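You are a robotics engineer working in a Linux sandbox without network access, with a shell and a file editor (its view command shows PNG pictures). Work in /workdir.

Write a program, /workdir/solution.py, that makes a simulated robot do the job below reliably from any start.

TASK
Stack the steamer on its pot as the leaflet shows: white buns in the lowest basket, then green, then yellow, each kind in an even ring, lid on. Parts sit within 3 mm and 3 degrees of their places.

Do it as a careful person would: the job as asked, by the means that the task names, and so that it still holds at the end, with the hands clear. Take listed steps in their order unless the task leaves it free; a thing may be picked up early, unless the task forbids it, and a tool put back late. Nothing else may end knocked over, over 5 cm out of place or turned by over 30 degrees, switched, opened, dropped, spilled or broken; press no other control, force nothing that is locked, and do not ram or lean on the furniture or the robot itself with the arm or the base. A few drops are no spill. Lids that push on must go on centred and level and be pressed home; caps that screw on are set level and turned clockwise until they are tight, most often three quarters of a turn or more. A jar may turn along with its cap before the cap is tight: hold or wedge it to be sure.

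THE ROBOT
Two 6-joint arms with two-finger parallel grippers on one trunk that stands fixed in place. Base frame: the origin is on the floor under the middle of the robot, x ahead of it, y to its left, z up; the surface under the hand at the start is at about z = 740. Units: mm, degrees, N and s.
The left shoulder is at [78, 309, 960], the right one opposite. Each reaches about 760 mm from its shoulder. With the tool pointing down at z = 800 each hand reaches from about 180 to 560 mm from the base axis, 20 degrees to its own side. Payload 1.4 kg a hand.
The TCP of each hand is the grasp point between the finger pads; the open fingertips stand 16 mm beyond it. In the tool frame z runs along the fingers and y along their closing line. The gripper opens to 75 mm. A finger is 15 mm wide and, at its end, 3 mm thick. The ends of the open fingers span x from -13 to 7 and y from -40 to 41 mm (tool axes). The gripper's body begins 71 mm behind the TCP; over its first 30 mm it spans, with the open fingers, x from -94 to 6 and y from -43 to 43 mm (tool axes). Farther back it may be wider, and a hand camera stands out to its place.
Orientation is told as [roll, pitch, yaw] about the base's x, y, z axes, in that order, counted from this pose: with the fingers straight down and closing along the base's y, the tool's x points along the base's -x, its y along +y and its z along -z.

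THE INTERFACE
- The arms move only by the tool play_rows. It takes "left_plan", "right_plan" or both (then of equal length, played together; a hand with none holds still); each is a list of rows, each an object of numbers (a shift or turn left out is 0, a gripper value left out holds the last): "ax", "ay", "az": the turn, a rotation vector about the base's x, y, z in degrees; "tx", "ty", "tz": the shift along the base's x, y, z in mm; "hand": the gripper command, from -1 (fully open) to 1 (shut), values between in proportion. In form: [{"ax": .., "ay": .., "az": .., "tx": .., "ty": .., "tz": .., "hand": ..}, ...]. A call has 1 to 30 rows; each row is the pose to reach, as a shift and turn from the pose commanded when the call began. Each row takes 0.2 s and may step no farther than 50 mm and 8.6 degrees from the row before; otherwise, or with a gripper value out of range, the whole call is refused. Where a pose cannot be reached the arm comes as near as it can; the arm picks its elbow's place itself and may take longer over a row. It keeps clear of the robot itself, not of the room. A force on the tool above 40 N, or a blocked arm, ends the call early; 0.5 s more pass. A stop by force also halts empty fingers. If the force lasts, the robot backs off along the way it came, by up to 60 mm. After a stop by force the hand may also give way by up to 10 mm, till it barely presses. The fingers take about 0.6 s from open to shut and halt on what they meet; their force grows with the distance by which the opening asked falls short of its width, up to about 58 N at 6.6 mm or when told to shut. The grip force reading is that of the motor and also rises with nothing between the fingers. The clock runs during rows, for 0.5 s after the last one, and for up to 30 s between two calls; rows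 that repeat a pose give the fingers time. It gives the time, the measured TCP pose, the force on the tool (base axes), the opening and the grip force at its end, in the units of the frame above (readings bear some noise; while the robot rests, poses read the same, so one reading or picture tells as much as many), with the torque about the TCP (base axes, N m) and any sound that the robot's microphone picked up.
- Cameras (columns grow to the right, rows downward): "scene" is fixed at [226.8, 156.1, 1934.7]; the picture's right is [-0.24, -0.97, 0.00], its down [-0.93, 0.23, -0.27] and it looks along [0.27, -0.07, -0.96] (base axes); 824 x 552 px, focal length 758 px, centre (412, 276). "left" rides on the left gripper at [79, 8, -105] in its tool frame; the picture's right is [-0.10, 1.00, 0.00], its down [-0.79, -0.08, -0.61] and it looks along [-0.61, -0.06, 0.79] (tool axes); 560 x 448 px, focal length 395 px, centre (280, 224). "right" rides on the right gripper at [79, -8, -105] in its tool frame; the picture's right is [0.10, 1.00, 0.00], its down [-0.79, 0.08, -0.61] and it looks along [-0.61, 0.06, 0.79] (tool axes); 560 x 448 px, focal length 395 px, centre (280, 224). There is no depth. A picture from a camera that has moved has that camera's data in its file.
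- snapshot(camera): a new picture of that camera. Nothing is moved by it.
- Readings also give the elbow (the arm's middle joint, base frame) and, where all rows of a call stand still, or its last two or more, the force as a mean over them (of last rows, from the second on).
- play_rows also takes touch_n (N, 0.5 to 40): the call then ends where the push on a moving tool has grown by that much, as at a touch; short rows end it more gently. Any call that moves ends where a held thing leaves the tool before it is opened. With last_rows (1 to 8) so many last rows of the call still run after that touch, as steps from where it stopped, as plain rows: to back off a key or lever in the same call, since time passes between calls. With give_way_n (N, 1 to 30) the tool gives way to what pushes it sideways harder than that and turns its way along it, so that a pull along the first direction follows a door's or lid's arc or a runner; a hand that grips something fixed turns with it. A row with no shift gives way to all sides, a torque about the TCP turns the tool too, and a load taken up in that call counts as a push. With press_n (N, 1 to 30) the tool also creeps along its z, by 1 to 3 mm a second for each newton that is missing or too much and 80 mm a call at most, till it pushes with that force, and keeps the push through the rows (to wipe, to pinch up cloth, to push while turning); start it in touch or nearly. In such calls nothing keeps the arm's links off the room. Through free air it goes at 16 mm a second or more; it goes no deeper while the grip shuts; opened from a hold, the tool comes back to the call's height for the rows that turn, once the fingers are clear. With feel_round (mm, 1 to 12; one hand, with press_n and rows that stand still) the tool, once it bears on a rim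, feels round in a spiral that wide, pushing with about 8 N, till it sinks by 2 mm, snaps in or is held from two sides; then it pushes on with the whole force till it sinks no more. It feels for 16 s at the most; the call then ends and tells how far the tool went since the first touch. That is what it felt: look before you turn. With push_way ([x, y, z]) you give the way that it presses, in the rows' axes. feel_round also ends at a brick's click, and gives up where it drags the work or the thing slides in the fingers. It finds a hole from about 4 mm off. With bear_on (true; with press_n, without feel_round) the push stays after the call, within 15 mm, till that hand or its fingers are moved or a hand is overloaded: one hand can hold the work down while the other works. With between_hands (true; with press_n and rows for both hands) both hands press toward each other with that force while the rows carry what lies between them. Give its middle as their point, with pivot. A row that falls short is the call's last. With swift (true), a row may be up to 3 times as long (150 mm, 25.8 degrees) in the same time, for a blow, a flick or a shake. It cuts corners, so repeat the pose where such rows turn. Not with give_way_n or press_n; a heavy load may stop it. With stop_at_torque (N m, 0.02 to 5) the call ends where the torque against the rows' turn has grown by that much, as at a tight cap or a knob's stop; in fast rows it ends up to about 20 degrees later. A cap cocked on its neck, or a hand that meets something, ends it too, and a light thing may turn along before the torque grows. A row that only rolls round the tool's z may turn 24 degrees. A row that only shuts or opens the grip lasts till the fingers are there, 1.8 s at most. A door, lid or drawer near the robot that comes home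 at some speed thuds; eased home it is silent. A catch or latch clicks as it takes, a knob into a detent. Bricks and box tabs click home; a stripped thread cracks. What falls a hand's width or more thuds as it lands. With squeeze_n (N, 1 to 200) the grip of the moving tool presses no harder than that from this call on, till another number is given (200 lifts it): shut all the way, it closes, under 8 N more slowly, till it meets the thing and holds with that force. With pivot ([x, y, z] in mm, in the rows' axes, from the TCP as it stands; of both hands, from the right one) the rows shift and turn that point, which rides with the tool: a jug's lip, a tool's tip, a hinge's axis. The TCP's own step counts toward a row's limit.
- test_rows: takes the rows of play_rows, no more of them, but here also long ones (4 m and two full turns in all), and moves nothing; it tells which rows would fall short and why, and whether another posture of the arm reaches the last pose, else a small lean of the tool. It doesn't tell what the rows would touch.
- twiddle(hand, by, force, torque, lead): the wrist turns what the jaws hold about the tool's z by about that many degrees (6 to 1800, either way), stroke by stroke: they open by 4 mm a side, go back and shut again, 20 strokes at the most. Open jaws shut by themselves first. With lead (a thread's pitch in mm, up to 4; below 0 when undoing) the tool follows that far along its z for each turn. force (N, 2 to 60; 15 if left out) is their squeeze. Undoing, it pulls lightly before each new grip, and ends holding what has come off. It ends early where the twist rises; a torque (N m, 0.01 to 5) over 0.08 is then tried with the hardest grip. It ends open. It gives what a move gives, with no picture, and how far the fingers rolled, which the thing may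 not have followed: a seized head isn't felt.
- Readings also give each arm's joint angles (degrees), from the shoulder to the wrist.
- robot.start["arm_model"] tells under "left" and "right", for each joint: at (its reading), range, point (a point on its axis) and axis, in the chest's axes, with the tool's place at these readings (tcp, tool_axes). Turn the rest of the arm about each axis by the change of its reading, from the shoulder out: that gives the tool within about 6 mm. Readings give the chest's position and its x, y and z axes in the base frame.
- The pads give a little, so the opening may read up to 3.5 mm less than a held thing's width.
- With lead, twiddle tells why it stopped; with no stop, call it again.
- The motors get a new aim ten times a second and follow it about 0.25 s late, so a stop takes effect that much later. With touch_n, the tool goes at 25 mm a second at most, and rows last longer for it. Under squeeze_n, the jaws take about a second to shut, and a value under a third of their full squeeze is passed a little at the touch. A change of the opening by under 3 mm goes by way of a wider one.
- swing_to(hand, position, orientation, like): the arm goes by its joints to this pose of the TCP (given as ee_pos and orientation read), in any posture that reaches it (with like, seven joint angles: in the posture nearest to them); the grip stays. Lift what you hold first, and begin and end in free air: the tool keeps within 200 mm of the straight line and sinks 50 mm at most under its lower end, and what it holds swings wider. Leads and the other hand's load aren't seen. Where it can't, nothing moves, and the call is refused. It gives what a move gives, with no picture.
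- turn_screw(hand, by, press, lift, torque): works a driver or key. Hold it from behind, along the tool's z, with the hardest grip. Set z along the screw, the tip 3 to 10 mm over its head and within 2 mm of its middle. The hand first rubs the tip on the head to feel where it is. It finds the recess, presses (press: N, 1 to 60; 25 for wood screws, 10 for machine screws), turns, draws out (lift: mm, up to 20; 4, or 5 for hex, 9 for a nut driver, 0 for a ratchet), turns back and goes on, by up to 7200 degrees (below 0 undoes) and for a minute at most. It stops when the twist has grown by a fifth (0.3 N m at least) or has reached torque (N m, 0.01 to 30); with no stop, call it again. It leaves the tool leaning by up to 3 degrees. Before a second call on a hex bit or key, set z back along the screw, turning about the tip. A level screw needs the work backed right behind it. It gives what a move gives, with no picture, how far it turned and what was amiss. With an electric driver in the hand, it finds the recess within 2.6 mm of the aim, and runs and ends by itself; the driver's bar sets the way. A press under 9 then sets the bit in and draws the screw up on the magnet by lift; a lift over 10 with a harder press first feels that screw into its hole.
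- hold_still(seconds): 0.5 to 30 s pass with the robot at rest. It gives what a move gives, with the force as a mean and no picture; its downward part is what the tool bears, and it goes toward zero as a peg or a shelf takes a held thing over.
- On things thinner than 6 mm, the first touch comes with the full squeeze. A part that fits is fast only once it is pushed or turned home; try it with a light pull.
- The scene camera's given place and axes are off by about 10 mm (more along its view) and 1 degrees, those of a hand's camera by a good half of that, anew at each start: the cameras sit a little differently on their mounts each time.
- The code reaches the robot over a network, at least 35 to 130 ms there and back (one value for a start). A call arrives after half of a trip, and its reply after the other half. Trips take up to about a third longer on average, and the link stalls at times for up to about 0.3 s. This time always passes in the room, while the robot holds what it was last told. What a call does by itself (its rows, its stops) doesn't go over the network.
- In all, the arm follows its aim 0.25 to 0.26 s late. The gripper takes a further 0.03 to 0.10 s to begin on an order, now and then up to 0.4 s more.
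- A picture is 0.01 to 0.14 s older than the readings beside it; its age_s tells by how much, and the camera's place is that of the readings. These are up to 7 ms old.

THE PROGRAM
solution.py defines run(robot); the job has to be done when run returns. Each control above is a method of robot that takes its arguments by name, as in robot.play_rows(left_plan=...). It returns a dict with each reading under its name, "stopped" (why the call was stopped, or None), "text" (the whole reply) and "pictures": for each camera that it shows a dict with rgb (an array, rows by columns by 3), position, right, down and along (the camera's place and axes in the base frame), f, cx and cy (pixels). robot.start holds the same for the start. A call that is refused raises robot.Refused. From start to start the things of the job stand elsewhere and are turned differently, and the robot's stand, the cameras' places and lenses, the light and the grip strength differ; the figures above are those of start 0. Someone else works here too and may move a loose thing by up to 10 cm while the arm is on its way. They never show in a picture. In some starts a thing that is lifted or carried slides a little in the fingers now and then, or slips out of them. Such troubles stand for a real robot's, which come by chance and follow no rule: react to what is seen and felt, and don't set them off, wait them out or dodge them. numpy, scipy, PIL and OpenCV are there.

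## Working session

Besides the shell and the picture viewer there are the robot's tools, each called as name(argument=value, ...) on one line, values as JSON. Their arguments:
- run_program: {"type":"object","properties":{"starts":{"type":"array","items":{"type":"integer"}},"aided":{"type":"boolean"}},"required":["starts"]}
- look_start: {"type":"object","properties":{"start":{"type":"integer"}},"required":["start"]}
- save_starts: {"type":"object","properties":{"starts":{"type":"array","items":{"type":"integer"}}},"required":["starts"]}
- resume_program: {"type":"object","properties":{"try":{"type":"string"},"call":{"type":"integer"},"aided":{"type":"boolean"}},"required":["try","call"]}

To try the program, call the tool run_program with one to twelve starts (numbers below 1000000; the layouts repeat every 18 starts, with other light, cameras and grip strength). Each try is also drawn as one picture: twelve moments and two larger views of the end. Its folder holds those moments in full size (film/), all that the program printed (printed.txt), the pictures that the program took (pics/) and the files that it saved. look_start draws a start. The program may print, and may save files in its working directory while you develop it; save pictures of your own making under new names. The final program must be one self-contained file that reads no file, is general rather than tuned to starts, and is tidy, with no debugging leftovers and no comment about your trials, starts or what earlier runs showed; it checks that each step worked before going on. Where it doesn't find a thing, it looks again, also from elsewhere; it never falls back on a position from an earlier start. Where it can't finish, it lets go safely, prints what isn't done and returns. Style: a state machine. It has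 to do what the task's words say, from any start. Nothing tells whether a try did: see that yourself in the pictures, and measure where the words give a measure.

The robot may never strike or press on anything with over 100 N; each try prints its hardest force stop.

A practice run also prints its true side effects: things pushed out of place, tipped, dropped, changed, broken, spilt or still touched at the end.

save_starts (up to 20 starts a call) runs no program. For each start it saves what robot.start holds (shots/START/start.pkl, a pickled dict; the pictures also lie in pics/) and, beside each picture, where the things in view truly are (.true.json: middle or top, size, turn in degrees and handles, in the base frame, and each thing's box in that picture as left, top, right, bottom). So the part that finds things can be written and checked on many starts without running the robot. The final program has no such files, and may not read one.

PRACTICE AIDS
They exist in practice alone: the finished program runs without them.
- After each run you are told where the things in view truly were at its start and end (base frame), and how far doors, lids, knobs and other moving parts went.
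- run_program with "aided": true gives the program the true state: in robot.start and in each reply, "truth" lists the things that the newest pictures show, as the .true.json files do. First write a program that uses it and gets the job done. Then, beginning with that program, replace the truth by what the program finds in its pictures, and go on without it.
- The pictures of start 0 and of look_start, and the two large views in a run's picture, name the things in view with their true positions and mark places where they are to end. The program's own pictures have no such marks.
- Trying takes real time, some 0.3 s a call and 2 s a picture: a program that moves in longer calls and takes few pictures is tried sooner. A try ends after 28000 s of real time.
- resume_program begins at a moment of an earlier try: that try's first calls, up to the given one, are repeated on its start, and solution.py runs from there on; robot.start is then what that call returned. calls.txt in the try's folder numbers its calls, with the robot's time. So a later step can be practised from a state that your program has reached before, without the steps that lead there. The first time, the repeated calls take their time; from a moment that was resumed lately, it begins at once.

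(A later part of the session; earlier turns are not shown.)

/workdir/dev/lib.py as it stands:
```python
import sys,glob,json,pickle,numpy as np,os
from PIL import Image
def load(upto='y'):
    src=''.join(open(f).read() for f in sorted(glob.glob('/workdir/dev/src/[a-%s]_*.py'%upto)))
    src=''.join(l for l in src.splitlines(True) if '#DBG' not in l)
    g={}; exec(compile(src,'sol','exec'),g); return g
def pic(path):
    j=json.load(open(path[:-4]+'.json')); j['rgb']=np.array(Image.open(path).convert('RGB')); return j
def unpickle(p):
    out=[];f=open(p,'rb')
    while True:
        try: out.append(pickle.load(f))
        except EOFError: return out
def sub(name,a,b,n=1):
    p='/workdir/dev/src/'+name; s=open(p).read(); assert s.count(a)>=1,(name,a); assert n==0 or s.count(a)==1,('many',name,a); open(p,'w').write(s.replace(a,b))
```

```bash
cd /workdir; grep -E "^(54|67) [0-9]+ 3" /tmp/c.txt | cut -c1-150; n=$(grep -n "CHOSEN left lid" runs/016_start54/debug.txt | head -1 | cut -d: -f1); tail -n +$n runs/016_start54/debug.txt | grep -v STATE | sed -E 's/ +/ /g' | cut -c1-190 | sed -n 12,50p
```

```text
54 591 3 d 209 slant 22 dir -133 [ 0 19] true [1. 0.] UP [ 0.4 -0.4] rim [ 0.4 -0.7] yaw 0.4 (0) sup 1.00 seen 0.76
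54 619 3 d 208 slant 22 dir -134 [ 0 19] true [ 1. -1.] UP [-0.2 -0.9] rim [-0.3 -1.1] yaw 0.4 (0) sup 1.00 seen 0.74
54 638 3 d 208 slant 22 dir -134 [ 0 20] true [ 1. -1.] UP [-0.1 -1. ] rim [-0.2 -1.1] yaw 0.4 (0) sup 1.00 seen 0.75
54 680 3 d 208 slant 22 dir -134 [ 0 19] true [ 1. -1.] UP [ 0.  -1.1] rim [-0.4 -1.1] yaw 0.5 (0) sup 1.00 seen 0.75
54 748 3 d 203 slant 18 dir -135 [ 0 13] true [0. 1.] UP [ 2.5 -0.8] rim [3.3 0.1] yaw -0.4 (0) sup 1.00 seen 0.65
67 509 3 d 213 slant 22 dir -125 [ 0 18] true [0. 2.] UP [-1.3  0.9] rim [-0.8  1.3] yaw 1.8 (2) sup 1.00 seen 0.77
67 529 3 d 210 slant 22 dir -155 [ 0 14] true [0. 2.] UP [-0.9  0.4] rim [-0.7  0.5] yaw 1.4 (2) sup 0.96 seen 0.78
67 564 3 d 210 slant 22 dir -144 [ 0 22] true [0. 2.] UP [-0.9  1.1] rim [-1.   1.3] yaw 1.7 (2) sup 0.84 seen 0.77
67 604 3 d 211 slant 22 dir -134 [ 0 20] true [0. 2.] UP [-0.9  0.6] rim [-1.   1.1] yaw 1.6 (2) sup 1.00 seen 0.78
67 624 3 d 210 slant 18 dir 122 [ 0 12] true [0. 2.] UP [-0.9  0.8] rim [-0.1  0.8] yaw 1.3 (2) sup 1.00 seen 0.77
67 646 3 d 209 slant 22 dir -144 [ 0 21] true [0. 2.] UP [-0.8  0.9] rim [-1.   1.4] yaw 1.7 (2) sup 0.83 seen 0.76
67 665 3 d 210 slant 22 dir -144 [ 0 22] true [0. 2.] UP [-0.6  1. ] rim [-0.8  1.3] yaw 1.7 (2) sup 0.84 seen 0.78
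67 667 3 d 249 slant 15 dir -170 [ 0 23] true [0. 2.] UP [-0.8  0.8] rim [-0.2  0.2] yaw 1.5 (2) sup 1.00 seen 0.82
67 700 3 d 222 slant 19 dir -126 [ 0 17] true [-1.  2.] UP [ 1.3 -0.8] rim [ 3.3 -0.2] yaw 1.2 (2) sup 0.97 seen 0.73
[724 1244 169] set-down yaw -0.7669228225287628 clear 38.6 tool (90 0 -20)
[724 1244 169] peep [-85. -31. 0.] 0.5
[726 1251 169] hold lid [-1.4 7.3 26. ] fit [-1.4 7.2 26. ] tilt [-0. 0.2 -0.1] 0.96 0.66
[726 1251 170] hold yaw -0.0
[726 1251 170] look left [ 422. 108. 1021.] (89 0 -19) jump [ 0. -1.1 0.4] [-0.2 -0.1 -0.2] b
[726 1251 170] truth ('b', [512.0, 141.0, 956.0, -90.0], [-1.9, 0.2, -0.6], -0.9)
[726 1251 170] set-down yaw -0.767778812812547 clear 38.7 tool (90 0 -20)
[728 1254 171] hold lid [-1.4 7.2 26. ] fit [-1.4 7.1 26. ] tilt [-0.1 0.1 -0. ] 0.95 0.66
[728 1254 171] hold yaw 0.0
[728 1254 171] look left [ 507. 142. 1018.] (90 1 -19) jump [0. 0. 0.] [0. 0. 0.] 
[729 1256 171] slide [ 1. -3.6 -3.2] [ 5. -2.8 -0.1] err [-0.9 -0.5 2.3] lag [ 2.4 -1. 4.9]
[730 1257 171] slide [ 0.6 0.4 -1.6] [ 0.3 -0.2 0.1] err [-1.5 0.2 -1.7] lag [ 3.6 -1.4 7.2]
[731 1258 171] slide [ 1.1 -0.1 1.2] [ 0.1 -0.1 0.1] err [ 1.1 -0.3 4.1] lag [ 2. -1. 2.6]
[732 1259 171] slide [-0.8 0.2 -2.9] [0.3 0.4 0.1] err [ 1. -0.2 2.3] lag [ 1.4 -0.9 1.5]
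[732 1259 171] above seat [ 509.2 137.7 1017.5] (90 6 -22) w 7.4 44.8 F [0.3, 0.3, 0.2] lag [ 1.4 -0.9 1.5] ('held', [512.3, 141.8, 990.9])
[733 1260 171] slide [ -1.1 0.2 -11.3] [0.1 0.4 0.1] err [-0.3 0.2 -2.2] lag [ 1.7 -1.1 3.8]
[734 1261 171] slide [-1. -4.2 2.3] [-0.1 -0.3 -0.3] err [ 0.2 3.2 -0.8] lag [ 1.5 -4.3 4.6]
[735 1262 171] slide [ 0.7 -0.7 -2.3] [-3.2 1.1 -0.3] err [-2.2 -3.2 2. ] lag [ 3.7 -1. 2.7]
[736 1263 171] slide [ 3. 5.8 -6.7] [-3.1 1. 0.3] err [-0.8 -0.7 4.2] lag [ 4.5 -0.3 -1.5]
[737 1264 171] slide [ 0.8 0.8 -4.2] [0.4 0.2 0.2] err [-0.7 -0.5 3.7] lag [ 5.2 0.3 -5.3]
[737 1264 171] pressed [ 507.9 138.4 1001.5] (90 -0 -20) w 7.4 44.5 F [-3.1, 0.4, 1.5] lag [ 5.2 0.3 -5.3] [-1. -1.2 2.2] ('held', [510.0, 139.7, 974.6])
[738 1264 171] slide [ 0.9 1.2 -0.2] [0.4 0.3 0.1] err [-0.2 -0.8 0. ] lag [ 5.4 1.1 -5.3]
[739 1265 171] slide [ 0.2 0.6 -0. ] [0.1 0. 0. ] err [-0.1 -0.7 0.2] lag [ 5.5 1.6 -5.5]
[740 1266 171] slide [ 0.1 0.5 -0.2] [ 0.1 -0.1 0.1] err [-0.1 -0.7 0.2] lag [ 5.6 2.1 -5.7]
[741 1267 171] slide [ 0.1 0.5 -0.2] [ 0.1 -0.1 0.1] err [-0.1 -0.6 0.3] lag [ 5.7 2.5 -5.9]
[742 1268 171] slide [ 0.1 0.4 -0.2] [ 0.1 -0. 0.1] err [-0. -0.5 0.3] lag [ 5.7 2.9 -6.2]
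[742 1268 171] seated [ 508.8 139.1 1001.7] (90 0 -19) w 7.1 44.7 F [0.9, -0.6, 3.7] lag [ 5.7 2.9 -6.2] [-0. -0.6 0.3] ('held', [510.8, 140.6, 974.8])
[743 1269 171] released [510.2 140. 998.5] (90 0 -19) w 30.0 0.1 F [3.6, -1.5, 2.4] lag [ 4.4 2. -3. ] ('held', [512.1, 141.5, 971.6])
[744 1270 171] slide [-1.2 -0.9 15.2] [-0.1 0.1 -0.3] err [ 3. 1.3 -2.8] lag [ 1.4 0.6 -0.2]
[745 1271 171] slide [-2.9 -1.3 16.8] [-0.3 0.1 -0.3] err [0.7 1.9 0. ] lag [ 0.7 -1.3 -0.2]
[748 1274 172] look left [ 496. 163. 1032.] (90 -8 -12) jump [0. 0.1 0.2] [ 0. -0. 0.] l
[748 1274 172] CHECK lid True [ 0.3 -1.5 0.2] from pot [ 0.3 -1.5] -1.0 [0. 0. 1.]
```

```bash
cd /workdir/dev; cat t66.py; python3 t66.py 2>&1 | cut -c1-200 | tail -60
```

```text
from lib import *
import re
np.set_printoptions(precision=1,suppress=True,linewidth=200)
def nums(s): return np.array([float(x) for x in re.findall(r'-?\d+\.?\d*',s)])
R={'basket':[], 'lid':[]}
for run in sys.argv[1:]:
    F='/workdir/runs/'+run; C=unpickle(F+'/calls.pkl'); L=open(F+'/debug.txt').read().splitlines()
    for i,l in enumerate(L):
        if 'CHOSEN' in l: kind=l.split()[5]
        if 'above seat' in l:
            c0=int(l[1:].split()[0]); held=nums(l.split('held')[1]); tcp=nums(l.split('above seat')[1])[:3]
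            nxt=[x for x in L[i+1:i+25] if re.search('pressed|seated|released|above seat',x)][:3]
            if len(nxt)<3 or 'released' not in nxt[2]: continue
            cp,cs,cr=[int(x[1:].split()[0]) for x in nxt]
            away=(held-tcp)[:2] if kind=='basket' else np.cross(held-[60,300,0],[0,0,1])[:2]; away/=np.linalg.norm(away); M=np.array([away,[-away[1],away[0]]])
            zt=held[2]-(27 if kind=='basket' else 0)
            row=[]
            for c in (c0,c0+1,c0+2,c0+3,cp,cs,cr,cr+2):
                T=[t for t in C[c][2].get('truth') or [] if t['name'] in('bamboo basket','bamboo lid','steamer pot') and np.hypot(*(np.array(t['centre'][:2])-held[:2]))<30]
                T.sort(key=lambda t:-t['centre'][2])
                if len(T)<2 or T[0]['centre'][2]-T[1]['centre'][2]>85: row=None; break
                row.append(np.r_[M@T[0]['centre'][:2],T[0]['centre'][2],T[0].get('tilt',0),M@T[1]['centre'][:2],T[1]['centre'][2]])
            if row is None: continue
            row=np.array(row); row[:,2]-=row[-1,2]; b=row[0,4:6].copy(); row[:,:2]-=b; row[:,4:6]-=b
            if row[0,6]>800: R[kind].append(row[:,:6])
            if kind=='lid': print(run[-2:],c0,' '.join('(%.0f %.0f z%d t%d|%.0f %.0f)'%tuple(r[:6]) for r in row))
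for k,r in R.items():
    r=np.array(r); print(k,len(r))
    for n,a,b in zip('above dip home half pressed seated released left'.split(),r.mean(0),r.std(0)): print('  %-9s'%n,a,b)
/workdir/dev/t66.py:29: RuntimeWarning: Mean of empty slice.
  for n,a,b in zip('above dip home half pressed seated released left'.split(),r.mean(0),r.std(0)): print('  %-9s'%n,a,b)
numpy/_core/_methods.py:144: RuntimeWarning: invalid value encountered in scalar divide
  ret = ret.dtype.type(ret / rcount)
numpy/_core/_methods.py:222: RuntimeWarning: Degrees of freedom <= 0 for slice
  ret = _var(a, axis=axis, dtype=dtype, out=out, ddof=ddof,
numpy/_core/_methods.py:180: RuntimeWarning: invalid value encountered in divide
  arrmean = um.true_divide(arrmean, div, out=arrmean,
numpy/_core/_methods.py:214: RuntimeWarning: invalid value encountered in scalar divide
  ret = ret.dtype.type(ret / rcount)
basket 0
Traceback (most recent call last):
  File "/workdir/dev/t66.py", line 29, in <module>
    for n,a,b in zip('above dip home half pressed seated released left'.split(),r.mean(0),r.std(0)): print('  %-9s'%n,a,b)
                 ~~~^^^^^^^^^^^^^^^^^^^^^^^^^^^^^^^^^^^^^^^^^^^^^^^^^^^^^^^^^^^^^^^^^^^^^^^^^^^^^^^
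TypeError: 'numpy.float64' object is not iterable
```

```bash
cd /workdir/dev; python3 t66.py $(ls ../runs | grep "01[56]_") 2>&1 | cut -c1-200 | tail -40
```

```text
41 1297 (-1 -1 z0 t0|0 0) (-1 -1 z0 t0|0 0) (-1 -1 z0 t0|0 0) (1 -1 z0 t0|0 0) (1 -0 z0 t0|0 0) (1 -0 z0 t0|0 0) (1 -0 z0 t0|0 0) (1 -0 z0 t0|0 0)
45 664 (1 0 z0 t0|0 0) (1 0 z0 t0|0 0) (1 0 z0 t0|0 0) (2 1 z0 t0|1 0) (2 1 z0 t0|1 0) (2 1 z0 t0|1 0) (2 1 z0 t0|1 0) (2 1 z0 t0|1 0)
45 701 (1 -1 z0 t0|0 0) (1 -1 z0 t0|0 0) (1 -1 z0 t0|0 0) (1 0 z0 t0|0 0) (1 0 z0 t0|0 0) (1 0 z0 t0|0 0) (1 0 z0 t0|0 0) (1 0 z0 t0|0 0)
46 903 (0 -1 z0 t0|0 0) (0 -1 z0 t0|0 0) (0 -1 z0 t0|0 0) (1 -1 z0 t0|0 0) (1 -1 z0 t0|0 0) (1 0 z0 t0|0 0) (1 0 z0 t0|0 0) (1 0 z0 t0|0 0)
48 1252 (-1 -0 z0 t0|0 0) (-1 -0 z0 t0|0 0) (-1 -0 z0 t0|0 0) (1 -1 z0 t0|0 0) (1 -1 z0 t0|0 0) (1 0 z0 t0|0 0) (1 0 z0 t0|0 0) (1 0 z0 t0|0 0)
50 713 (0 1 z0 t0|0 0) (0 1 z0 t0|0 0) (0 1 z0 t0|0 0) (0 1 z0 t0|0 0) (0 1 z0 t0|-0 1) (1 0 z0 t0|0 0) (1 0 z0 t0|0 0) (1 0 z0 t0|0 0)
50 969 (1 0 z0 t0|0 0) (1 0 z0 t0|0 0) (1 0 z0 t0|0 0) (2 1 z0 t0|0 0) (2 1 z0 t0|0 0) (2 1 z0 t0|0 0) (2 1 z0 t0|0 0) (2 1 z0 t0|0 0)
51 789 (0 0 z0 t0|0 0) (0 0 z0 t0|0 0) (0 0 z0 t0|0 0) (0 0 z0 t0|0 0) (0 0 z0 t0|0 0) (0 -1 z0 t0|0 0) (0 -1 z0 t0|0 0) (0 -1 z0 t0|0 0)
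53 582 (0 -1 z0 t0|0 0) (0 -1 z0 t0|0 0) (0 -1 z0 t0|0 0) (0 -1 z0 t0|0 0) (-0 1 z0 t0|-0 1) (1 1 z0 t0|-0 1) (1 1 z0 t0|-0 1) (1 1 z0 t0|-0 1)
54 732 (-1 -1 z0 t0|0 0) (-1 -1 z0 t0|0 0) (0 -1 z0 t0|0 0) (1 -1 z0 t0|0 0) (1 -1 z0 t0|0 0) (1 0 z0 t0|0 0) (1 0 z0 t0|0 0) (1 0 z0 t0|0 0)
55 641 (-1 -0 z0 t0|0 0) (-1 -0 z0 t0|0 0) (-1 -0 z0 t0|0 0) (0 0 z0 t0|0 0) (0 0 z0 t0|0 0) (0 0 z0 t0|0 0) (0 0 z0 t0|0 0) (0 0 z0 t0|0 0)
57 699 (0 -1 z0 t0|0 0) (0 -1 z0 t0|0 0) (0 -1 z0 t0|0 0) (0 -1 z0 t0|0 0) (0 -1 z0 t0|0 0) (0 -1 z0 t0|0 0) (0 -1 z0 t0|0 0) (0 -1 z0 t0|0 0)
59 905 (1 -1 z0 t0|0 0) (1 -1 z0 t0|0 0) (1 -1 z0 t0|0 0) (1 -1 z0 t0|0 0) (1 -1 z0 t0|0 0) (1 -1 z0 t0|0 0) (1 -1 z0 t0|0 0) (1 -1 z0 t0|0 0)
59 938 (1 -1 z0 t0|0 0) (1 -1 z0 t0|0 0) (1 -1 z0 t0|0 0) (1 -1 z0 t0|0 0) (1 1 z0 t0|0 0) (1 -1 z0 t0|0 0) (1 -1 z0 t0|0 0) (1 -1 z0 t0|0 0)
60 631 (1 0 z0 t0|0 0) (1 0 z0 t0|0 0) (1 0 z0 t0|0 0) (1 0 z0 t0|0 0) (1 0 z0 t0|0 0) (1 0 z0 t0|0 0) (1 0 z0 t0|0 0) (1 0 z0 t0|0 0)
61 727 (1 -1 z0 t0|0 0) (1 -1 z0 t0|0 0) (1 -1 z0 t0|0 0) (1 0 z0 t0|0 0) (2 0 z0 t0|1 0) (2 1 z0 t0|1 0) (2 1 z0 t0|1 0) (2 1 z0 t0|1 0)
62 600 (-3 1 z16 t6|0 0) (-3 0 z5 t5|0 0) (-2 1 z6 t6|1 0) (3 2 z5 t3|3 2) (2 1 z0 t1|3 2) (-0 1 z1 t1|2 1) (-0 1 z0 t0|2 1) (-0 1 z0 t0|2 1)
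65 581 (-0 1 z0 t0|0 0) (-0 1 z0 t0|0 0) (-0 1 z0 t0|0 0) (1 1 z0 t0|0 0) (1 1 z0 t0|0 0) (1 1 z0 t0|0 0) (1 1 z0 t0|0 0) (1 1 z0 t0|0 0)
66 730 (-0 -1 z0 t0|0 0) (-0 -1 z0 t0|0 0) (-0 -1 z0 t0|0 0) (-0 -1 z0 t0|0 0) (-0 -1 z0 t0|0 0) (0 -1 z0 t0|0 0) (0 -1 z0 t0|0 0) (0 -1 z0 t0|0 0)
66 770 (0 -1 z0 t0|0 0) (0 -1 z0 t0|0 0) (0 -1 z0 t0|0 0) (0 -1 z0 t0|0 0) (0 -1 z0 t0|0 0) (0 -1 z0 t0|0 0) (0 -1 z0 t0|0 0) (0 -1 z0 t0|0 0)
67 685 (-0 1 z0 t0|0 0) (-0 1 z0 t0|0 0) (-0 1 z0 t0|0 0) (-0 2 z0 t0|0 0) (-0 2 z0 t0|0 0) (-0 2 z0 t0|0 0) (-0 2 z0 t0|0 0) (-0 2 z0 t0|0 0)
69 802 (-1 -0 z0 t0|0 0) (-1 -0 z0 t0|0 0) (-1 -0 z0 t0|0 0) (0 0 z0 t0|0 0) (0 0 z0 t0|0 0) (0 0 z0 t0|0 0) (0 0 z0 t0|0 0) (0 0 z0 t0|0 0)
basket 50
  above     [-1.4  0.6 15.7  6.   0.   0. ] [1.1 0.9 1.2 0.2 0.  0. ]
  dip       [-1.   0.7  7.9  5.8  0.   0. ] [1.1 1.2 1.3 0.4 0.  0. ]
  home      [ 1.6  0.5  7.3  5.9  0.  -0. ] [1.3 1.1 0.9 0.3 0.1 0. ]
  half      [2.9 0.4 3.8 3.1 0.8 0.2] [0.8 0.8 0.7 0.3 0.7 0.5]
  pressed   [1.6 0.3 0.3 0.3 0.8 0.2] [0.7 0.7 0.5 0.4 0.6 0.5]
  seated    [0.5 0.2 1.3 0.3 0.7 0.2] [0.9 0.8 1.  0.5 0.7 0.5]
  released  [0.6 0.1 0.  0.  0.7 0.2] [1.  0.7 0.  0.  0.7 0.5]
  left      [0.6 0.1 0.  0.  0.7 0.2] [1.  0.7 0.  0.  0.7 0.5]
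lid 24
  above     [ 0.  -0.3  0.7  0.2  0.   0. ] [1.  0.8 3.2 1.2 0.  0. ]
  dip       [ 0.  -0.3  0.2  0.2  0.   0. ] [0.9 0.7 1.  1.  0.  0. ]
  home      [ 0.1 -0.3  0.2  0.2  0.   0. ] [0.8 0.7 1.2 1.2 0.2 0. ]
  half      [ 0.7 -0.   0.2  0.1  0.2  0.1] [0.7 0.9 1.  0.6 0.6 0.3]
  pressed   [0.8 0.1 0.  0.  0.2 0.2] [0.7 0.9 0.  0.2 0.6 0.4]
  seated    [0.7 0.1 0.  0.  0.1 0.1] [0.6 0.9 0.2 0.2 0.4 0.3]
  released  [0.7 0.1 0.  0.  0.1 0.1] [0.6 0.9 0.  0.  0.4 0.3]
  left      [0.7 0.1 0.  0.  0.1 0.1] [0.6 0.9 0.  0.  0.4 0.3]
```

```bash
cd /workdir/dev; cat t67.py; python3 t67.py $(ls ../runs | grep "016_") 2>&1 | cut -c1-200 | tail -30
```

```text
from show import *
import re
np.set_printoptions(precision=2,suppress=True,linewidth=200)
def nums(s): return np.array([float(x) for x in re.findall(r'-?\d+\.?\d*',s)])
rows=[]
for run in sys.argv[1:]:
    F='/workdir/runs/'+run; VV=unpickle(F+'/views.pkl'); L=open(F+'/debug.txt').read().splitlines()
    for i,l in enumerate(L):
        if ' CHOSEN' in l: chosen=l; hold=None
        if re.search('  hold (white|green|yellow)',l): hold=l
        if ' set down ' in l: sd=l
        if ' released ' in l and 'basket' not in chosen and 'lid' not in chosen and 'STATE check_buns' in ''.join(L[i:i+4]):
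            call=int(l[1:].split()[0]); kind=chosen.split('CHOSEN')[1].split()[1]
            src=nums(chosen.split(kind)[1])[:3]; goal=nums(chosen.split('goal')[1])[:3]
            held=nums(sd.split('held')[1]); rel=nums(l.split('held')[1]); tool=nums(re.search(r'\((.*?)\)',sd).group(1))
            err=nums(sd.split('] [')[1])[:3]
            nxt=[V for V in VV if V['call']>call]; prev=[V for V in VV if V['call']<call][-1]
            if len(nxt)<2: continue
            T=[t for t in nxt[1]['things'] if t[0]==kind]
            if not T or not hold: continue
            t=min(T,key=lambda t:np.linalg.norm(t[1]-held)); top=[t for t in nxt[1]['things'] if t[4]][0]
            ck=[x for x in L[i:i+12] if 'CHECK' in x]
            if not ck: continue
            M=np.array([heading(tool[0]),np.cross(UP,heading(tool[0])),UP]); d=M@(t[1]-held); hn=nums(hold.split('hold')[1])
            if np.hypot(*d[:2])>8: print('big',run,call,d); continue
            rows.append(('wgy'.index(kind[0]),np.linalg.norm(src-goal)<8,*tool,*d,*(M@err),*(M@(rel-held)),*(hn[3:6]-hn[:3]),hn[6],int(run[-2:]),call))
R=np.array(rows); np.save('/tmp/R.npy',R)
def st(n,m):
    r=R[m]; e=r[:,5:7]+r[:,8:10]-[0.5,0]
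    if len(r): print('%-22s n %3d bun-held'%(n,len(r)),r[:,5:8].mean(0),r[:,5:8].std(0),'settle',r[:,8:11].mean(0),r[:,8:11].std(0),'total',e.mean(0),e.std(0),'>1.8: %.2f'%(np.hypot(*e.T)>1.8).mean())
b=R[:,0]<2; lean=R[:,3]
st('all',lean<99); st('again',R[:,1]>0)
for lo,hi in((-40,12),(12,32),(32,42),(42,70)):
    st('bun %d..%d'%(lo,hi),b&(lean>=lo)&(lean<hi)); st('yel %d..%d'%(lo,hi),~b&(lean>=lo)&(lean<hi))
for s in np.unique(R[:,-2]): st('start %d'%s,R[:,-2]==s)
all                    n 221 bun-held [ 0.36 -0.04 -0.78] [1.06 0.7  0.51] settle [ 0.05  0.04 -0.14] [0.31 0.29 0.51] total [-0.09  0.01] [1.11 0.76] >1.8: 0.13
again                  n  54 bun-held [ 0.12 -0.29 -0.74] [0.71 0.67 0.53] settle [-0.02  0.04 -0.21] [0.32 0.28 0.52] total [-0.41 -0.25] [0.68 0.69] >1.8: 0.07
bun -40..12            n  64 bun-held [ 0.45 -0.19 -0.93] [0.7  0.64 0.58] settle [ 0.01  0.01 -0.04] [0.33 0.28 0.59] total [-0.04 -0.18] [0.78 0.74] >1.8: 0.06
yel -40..12            n   5 bun-held [ 0.1   0.27 -0.93] [0.41 0.22 0.29] settle [-0.23 -0.    0.  ] [0.12 0.25 0.33] total [-0.63  0.27] [0.36 0.39] >1.8: 0.00
bun 12..32             n  11 bun-held [ 0.74  0.1  -0.82] [0.8  0.45 0.31] settle [ 0.1   0.02 -0.24] [0.3  0.29 0.26] total [0.34 0.11] [0.98 0.51] >1.8: 0.09
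yel 12..32             n  22 bun-held [ 0.17 -0.08 -0.73] [0.94 0.95 0.49] settle [ 0.04  0.09 -0.18] [0.27 0.22 0.51] total [-0.29  0.01] [1.03 0.96] >1.8: 0.27
bun 32..42             n  49 bun-held [ 0.86  0.05 -0.71] [0.8  0.74 0.43] settle [ 0.11  0.03 -0.2 ] [0.35 0.29 0.42] total [0.47 0.08] [0.87 0.77] >1.8: 0.10
yel 32..42             n   9 bun-held [ 0.14 -0.23 -0.81] [0.73 0.56 0.54] settle [ 0.03  0.13 -0.04] [0.3  0.19 0.53] total [-0.33 -0.1 ] [0.89 0.62] >1.8: 0.00
bun 42..70             n  30 bun-held [ 0.24 -0.12 -0.75] [1.3  0.68 0.48] settle [ 0.13  0.12 -0.18] [0.21 0.33 0.5 ] total [-0.12 -0.  ] [1.36 0.68] >1.8: 0.17
yel 42..70             n  31 bun-held [-0.42  0.23 -0.62] [1.48 0.63 0.5 ] settle [-0.    0.02 -0.18] [0.27 0.33 0.51] total [-0.92  0.25] [1.39 0.77] >1.8: 0.26
start 54               n  21 bun-held [ 0.44 -0.27 -0.93] [1.54 0.56 0.5 ] settle [-0.02  0.04  0.01] [0.24 0.27 0.53] total [-0.08 -0.23] [1.46 0.63] >1.8: 0.10
start 55               n  18 bun-held [ 0.43 -0.02 -0.83] [0.67 0.79 0.54] settle [ 0.13  0.09 -0.09] [0.32 0.24 0.56] total [0.06 0.07] [0.68 0.87] >1.8: 0.00
start 57               n  17 bun-held [ 0.6  -0.31 -0.62] [0.73 0.59 0.54] settle [-0.01  0.03 -0.29] [0.38 0.25 0.52] total [ 0.09 -0.27] [1.01 0.61] >1.8: 0.12
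start 59               n  20 bun-held [ 0.74  0.03 -0.74] [1.03 0.9  0.4 ] settle [ 0.1   0.09 -0.21] [0.28 0.23 0.41] total [0.34 0.12] [1.14 0.96] >1.8: 0.25
start 60               n  14 bun-held [ 0.32 -0.01 -0.61] [0.58 0.44 0.34] settle [ 0.07  0.03 -0.31] [0.23 0.34 0.34] total [-0.11  0.02] [0.55 0.61] >1.8: 0.00
start 61               n  20 bun-held [ 0.25 -0.62 -0.74] [1.1  0.61 0.56] settle [ 0.09  0.06 -0.2 ] [0.3  0.23 0.55] total [-0.16 -0.55] [1.12 0.66] >1.8: 0.20
start 62               n  17 bun-held [ 0.31 -0.1  -0.89] [0.84 0.52 0.41] settle [ 0.03  0.01 -0.03] [0.3  0.31 0.38] total [-0.16 -0.09] [0.96 0.55] >1.8: 0.06
start 65               n  17 bun-held [ 0.4   0.38 -0.85] [0.95 0.7  0.45] settle [ 0.08 -0.06 -0.03] [0.29 0.29 0.44] total [-0.02  0.32] [1.05 0.63] >1.8: 0.12
start 66               n  16 bun-held [ 0.22  0.03 -1.  ] [1.22 0.43 0.58] settle [0.03 0.04 0.1 ] [0.26 0.38 0.55] total [-0.25  0.07] [1.33 0.45] >1.8: 0.06
start 67               n  18 bun-held [ 0.44  0.16 -0.74] [1.07 0.49 0.69] settle [ 0.03  0.11 -0.13] [0.3  0.36 0.7 ] total [-0.02  0.28] [1.15 0.73] >1.8: 0.17
start 69               n  22 bun-held [-0.08  0.38 -0.69] [0.99 0.64 0.37] settle [ 0.05  0.02 -0.28] [0.41 0.32 0.38] total [-0.54  0.4 ] [0.95 0.73] >1.8: 0.23
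start 70               n  21 bun-held [ 0.27 -0.06 -0.76] [1.16 0.81 0.47] settle [ 0.02  0.03 -0.15] [0.29 0.24 0.45] total [-0.21 -0.02] [1.24 0.85] >1.8: 0.19
```

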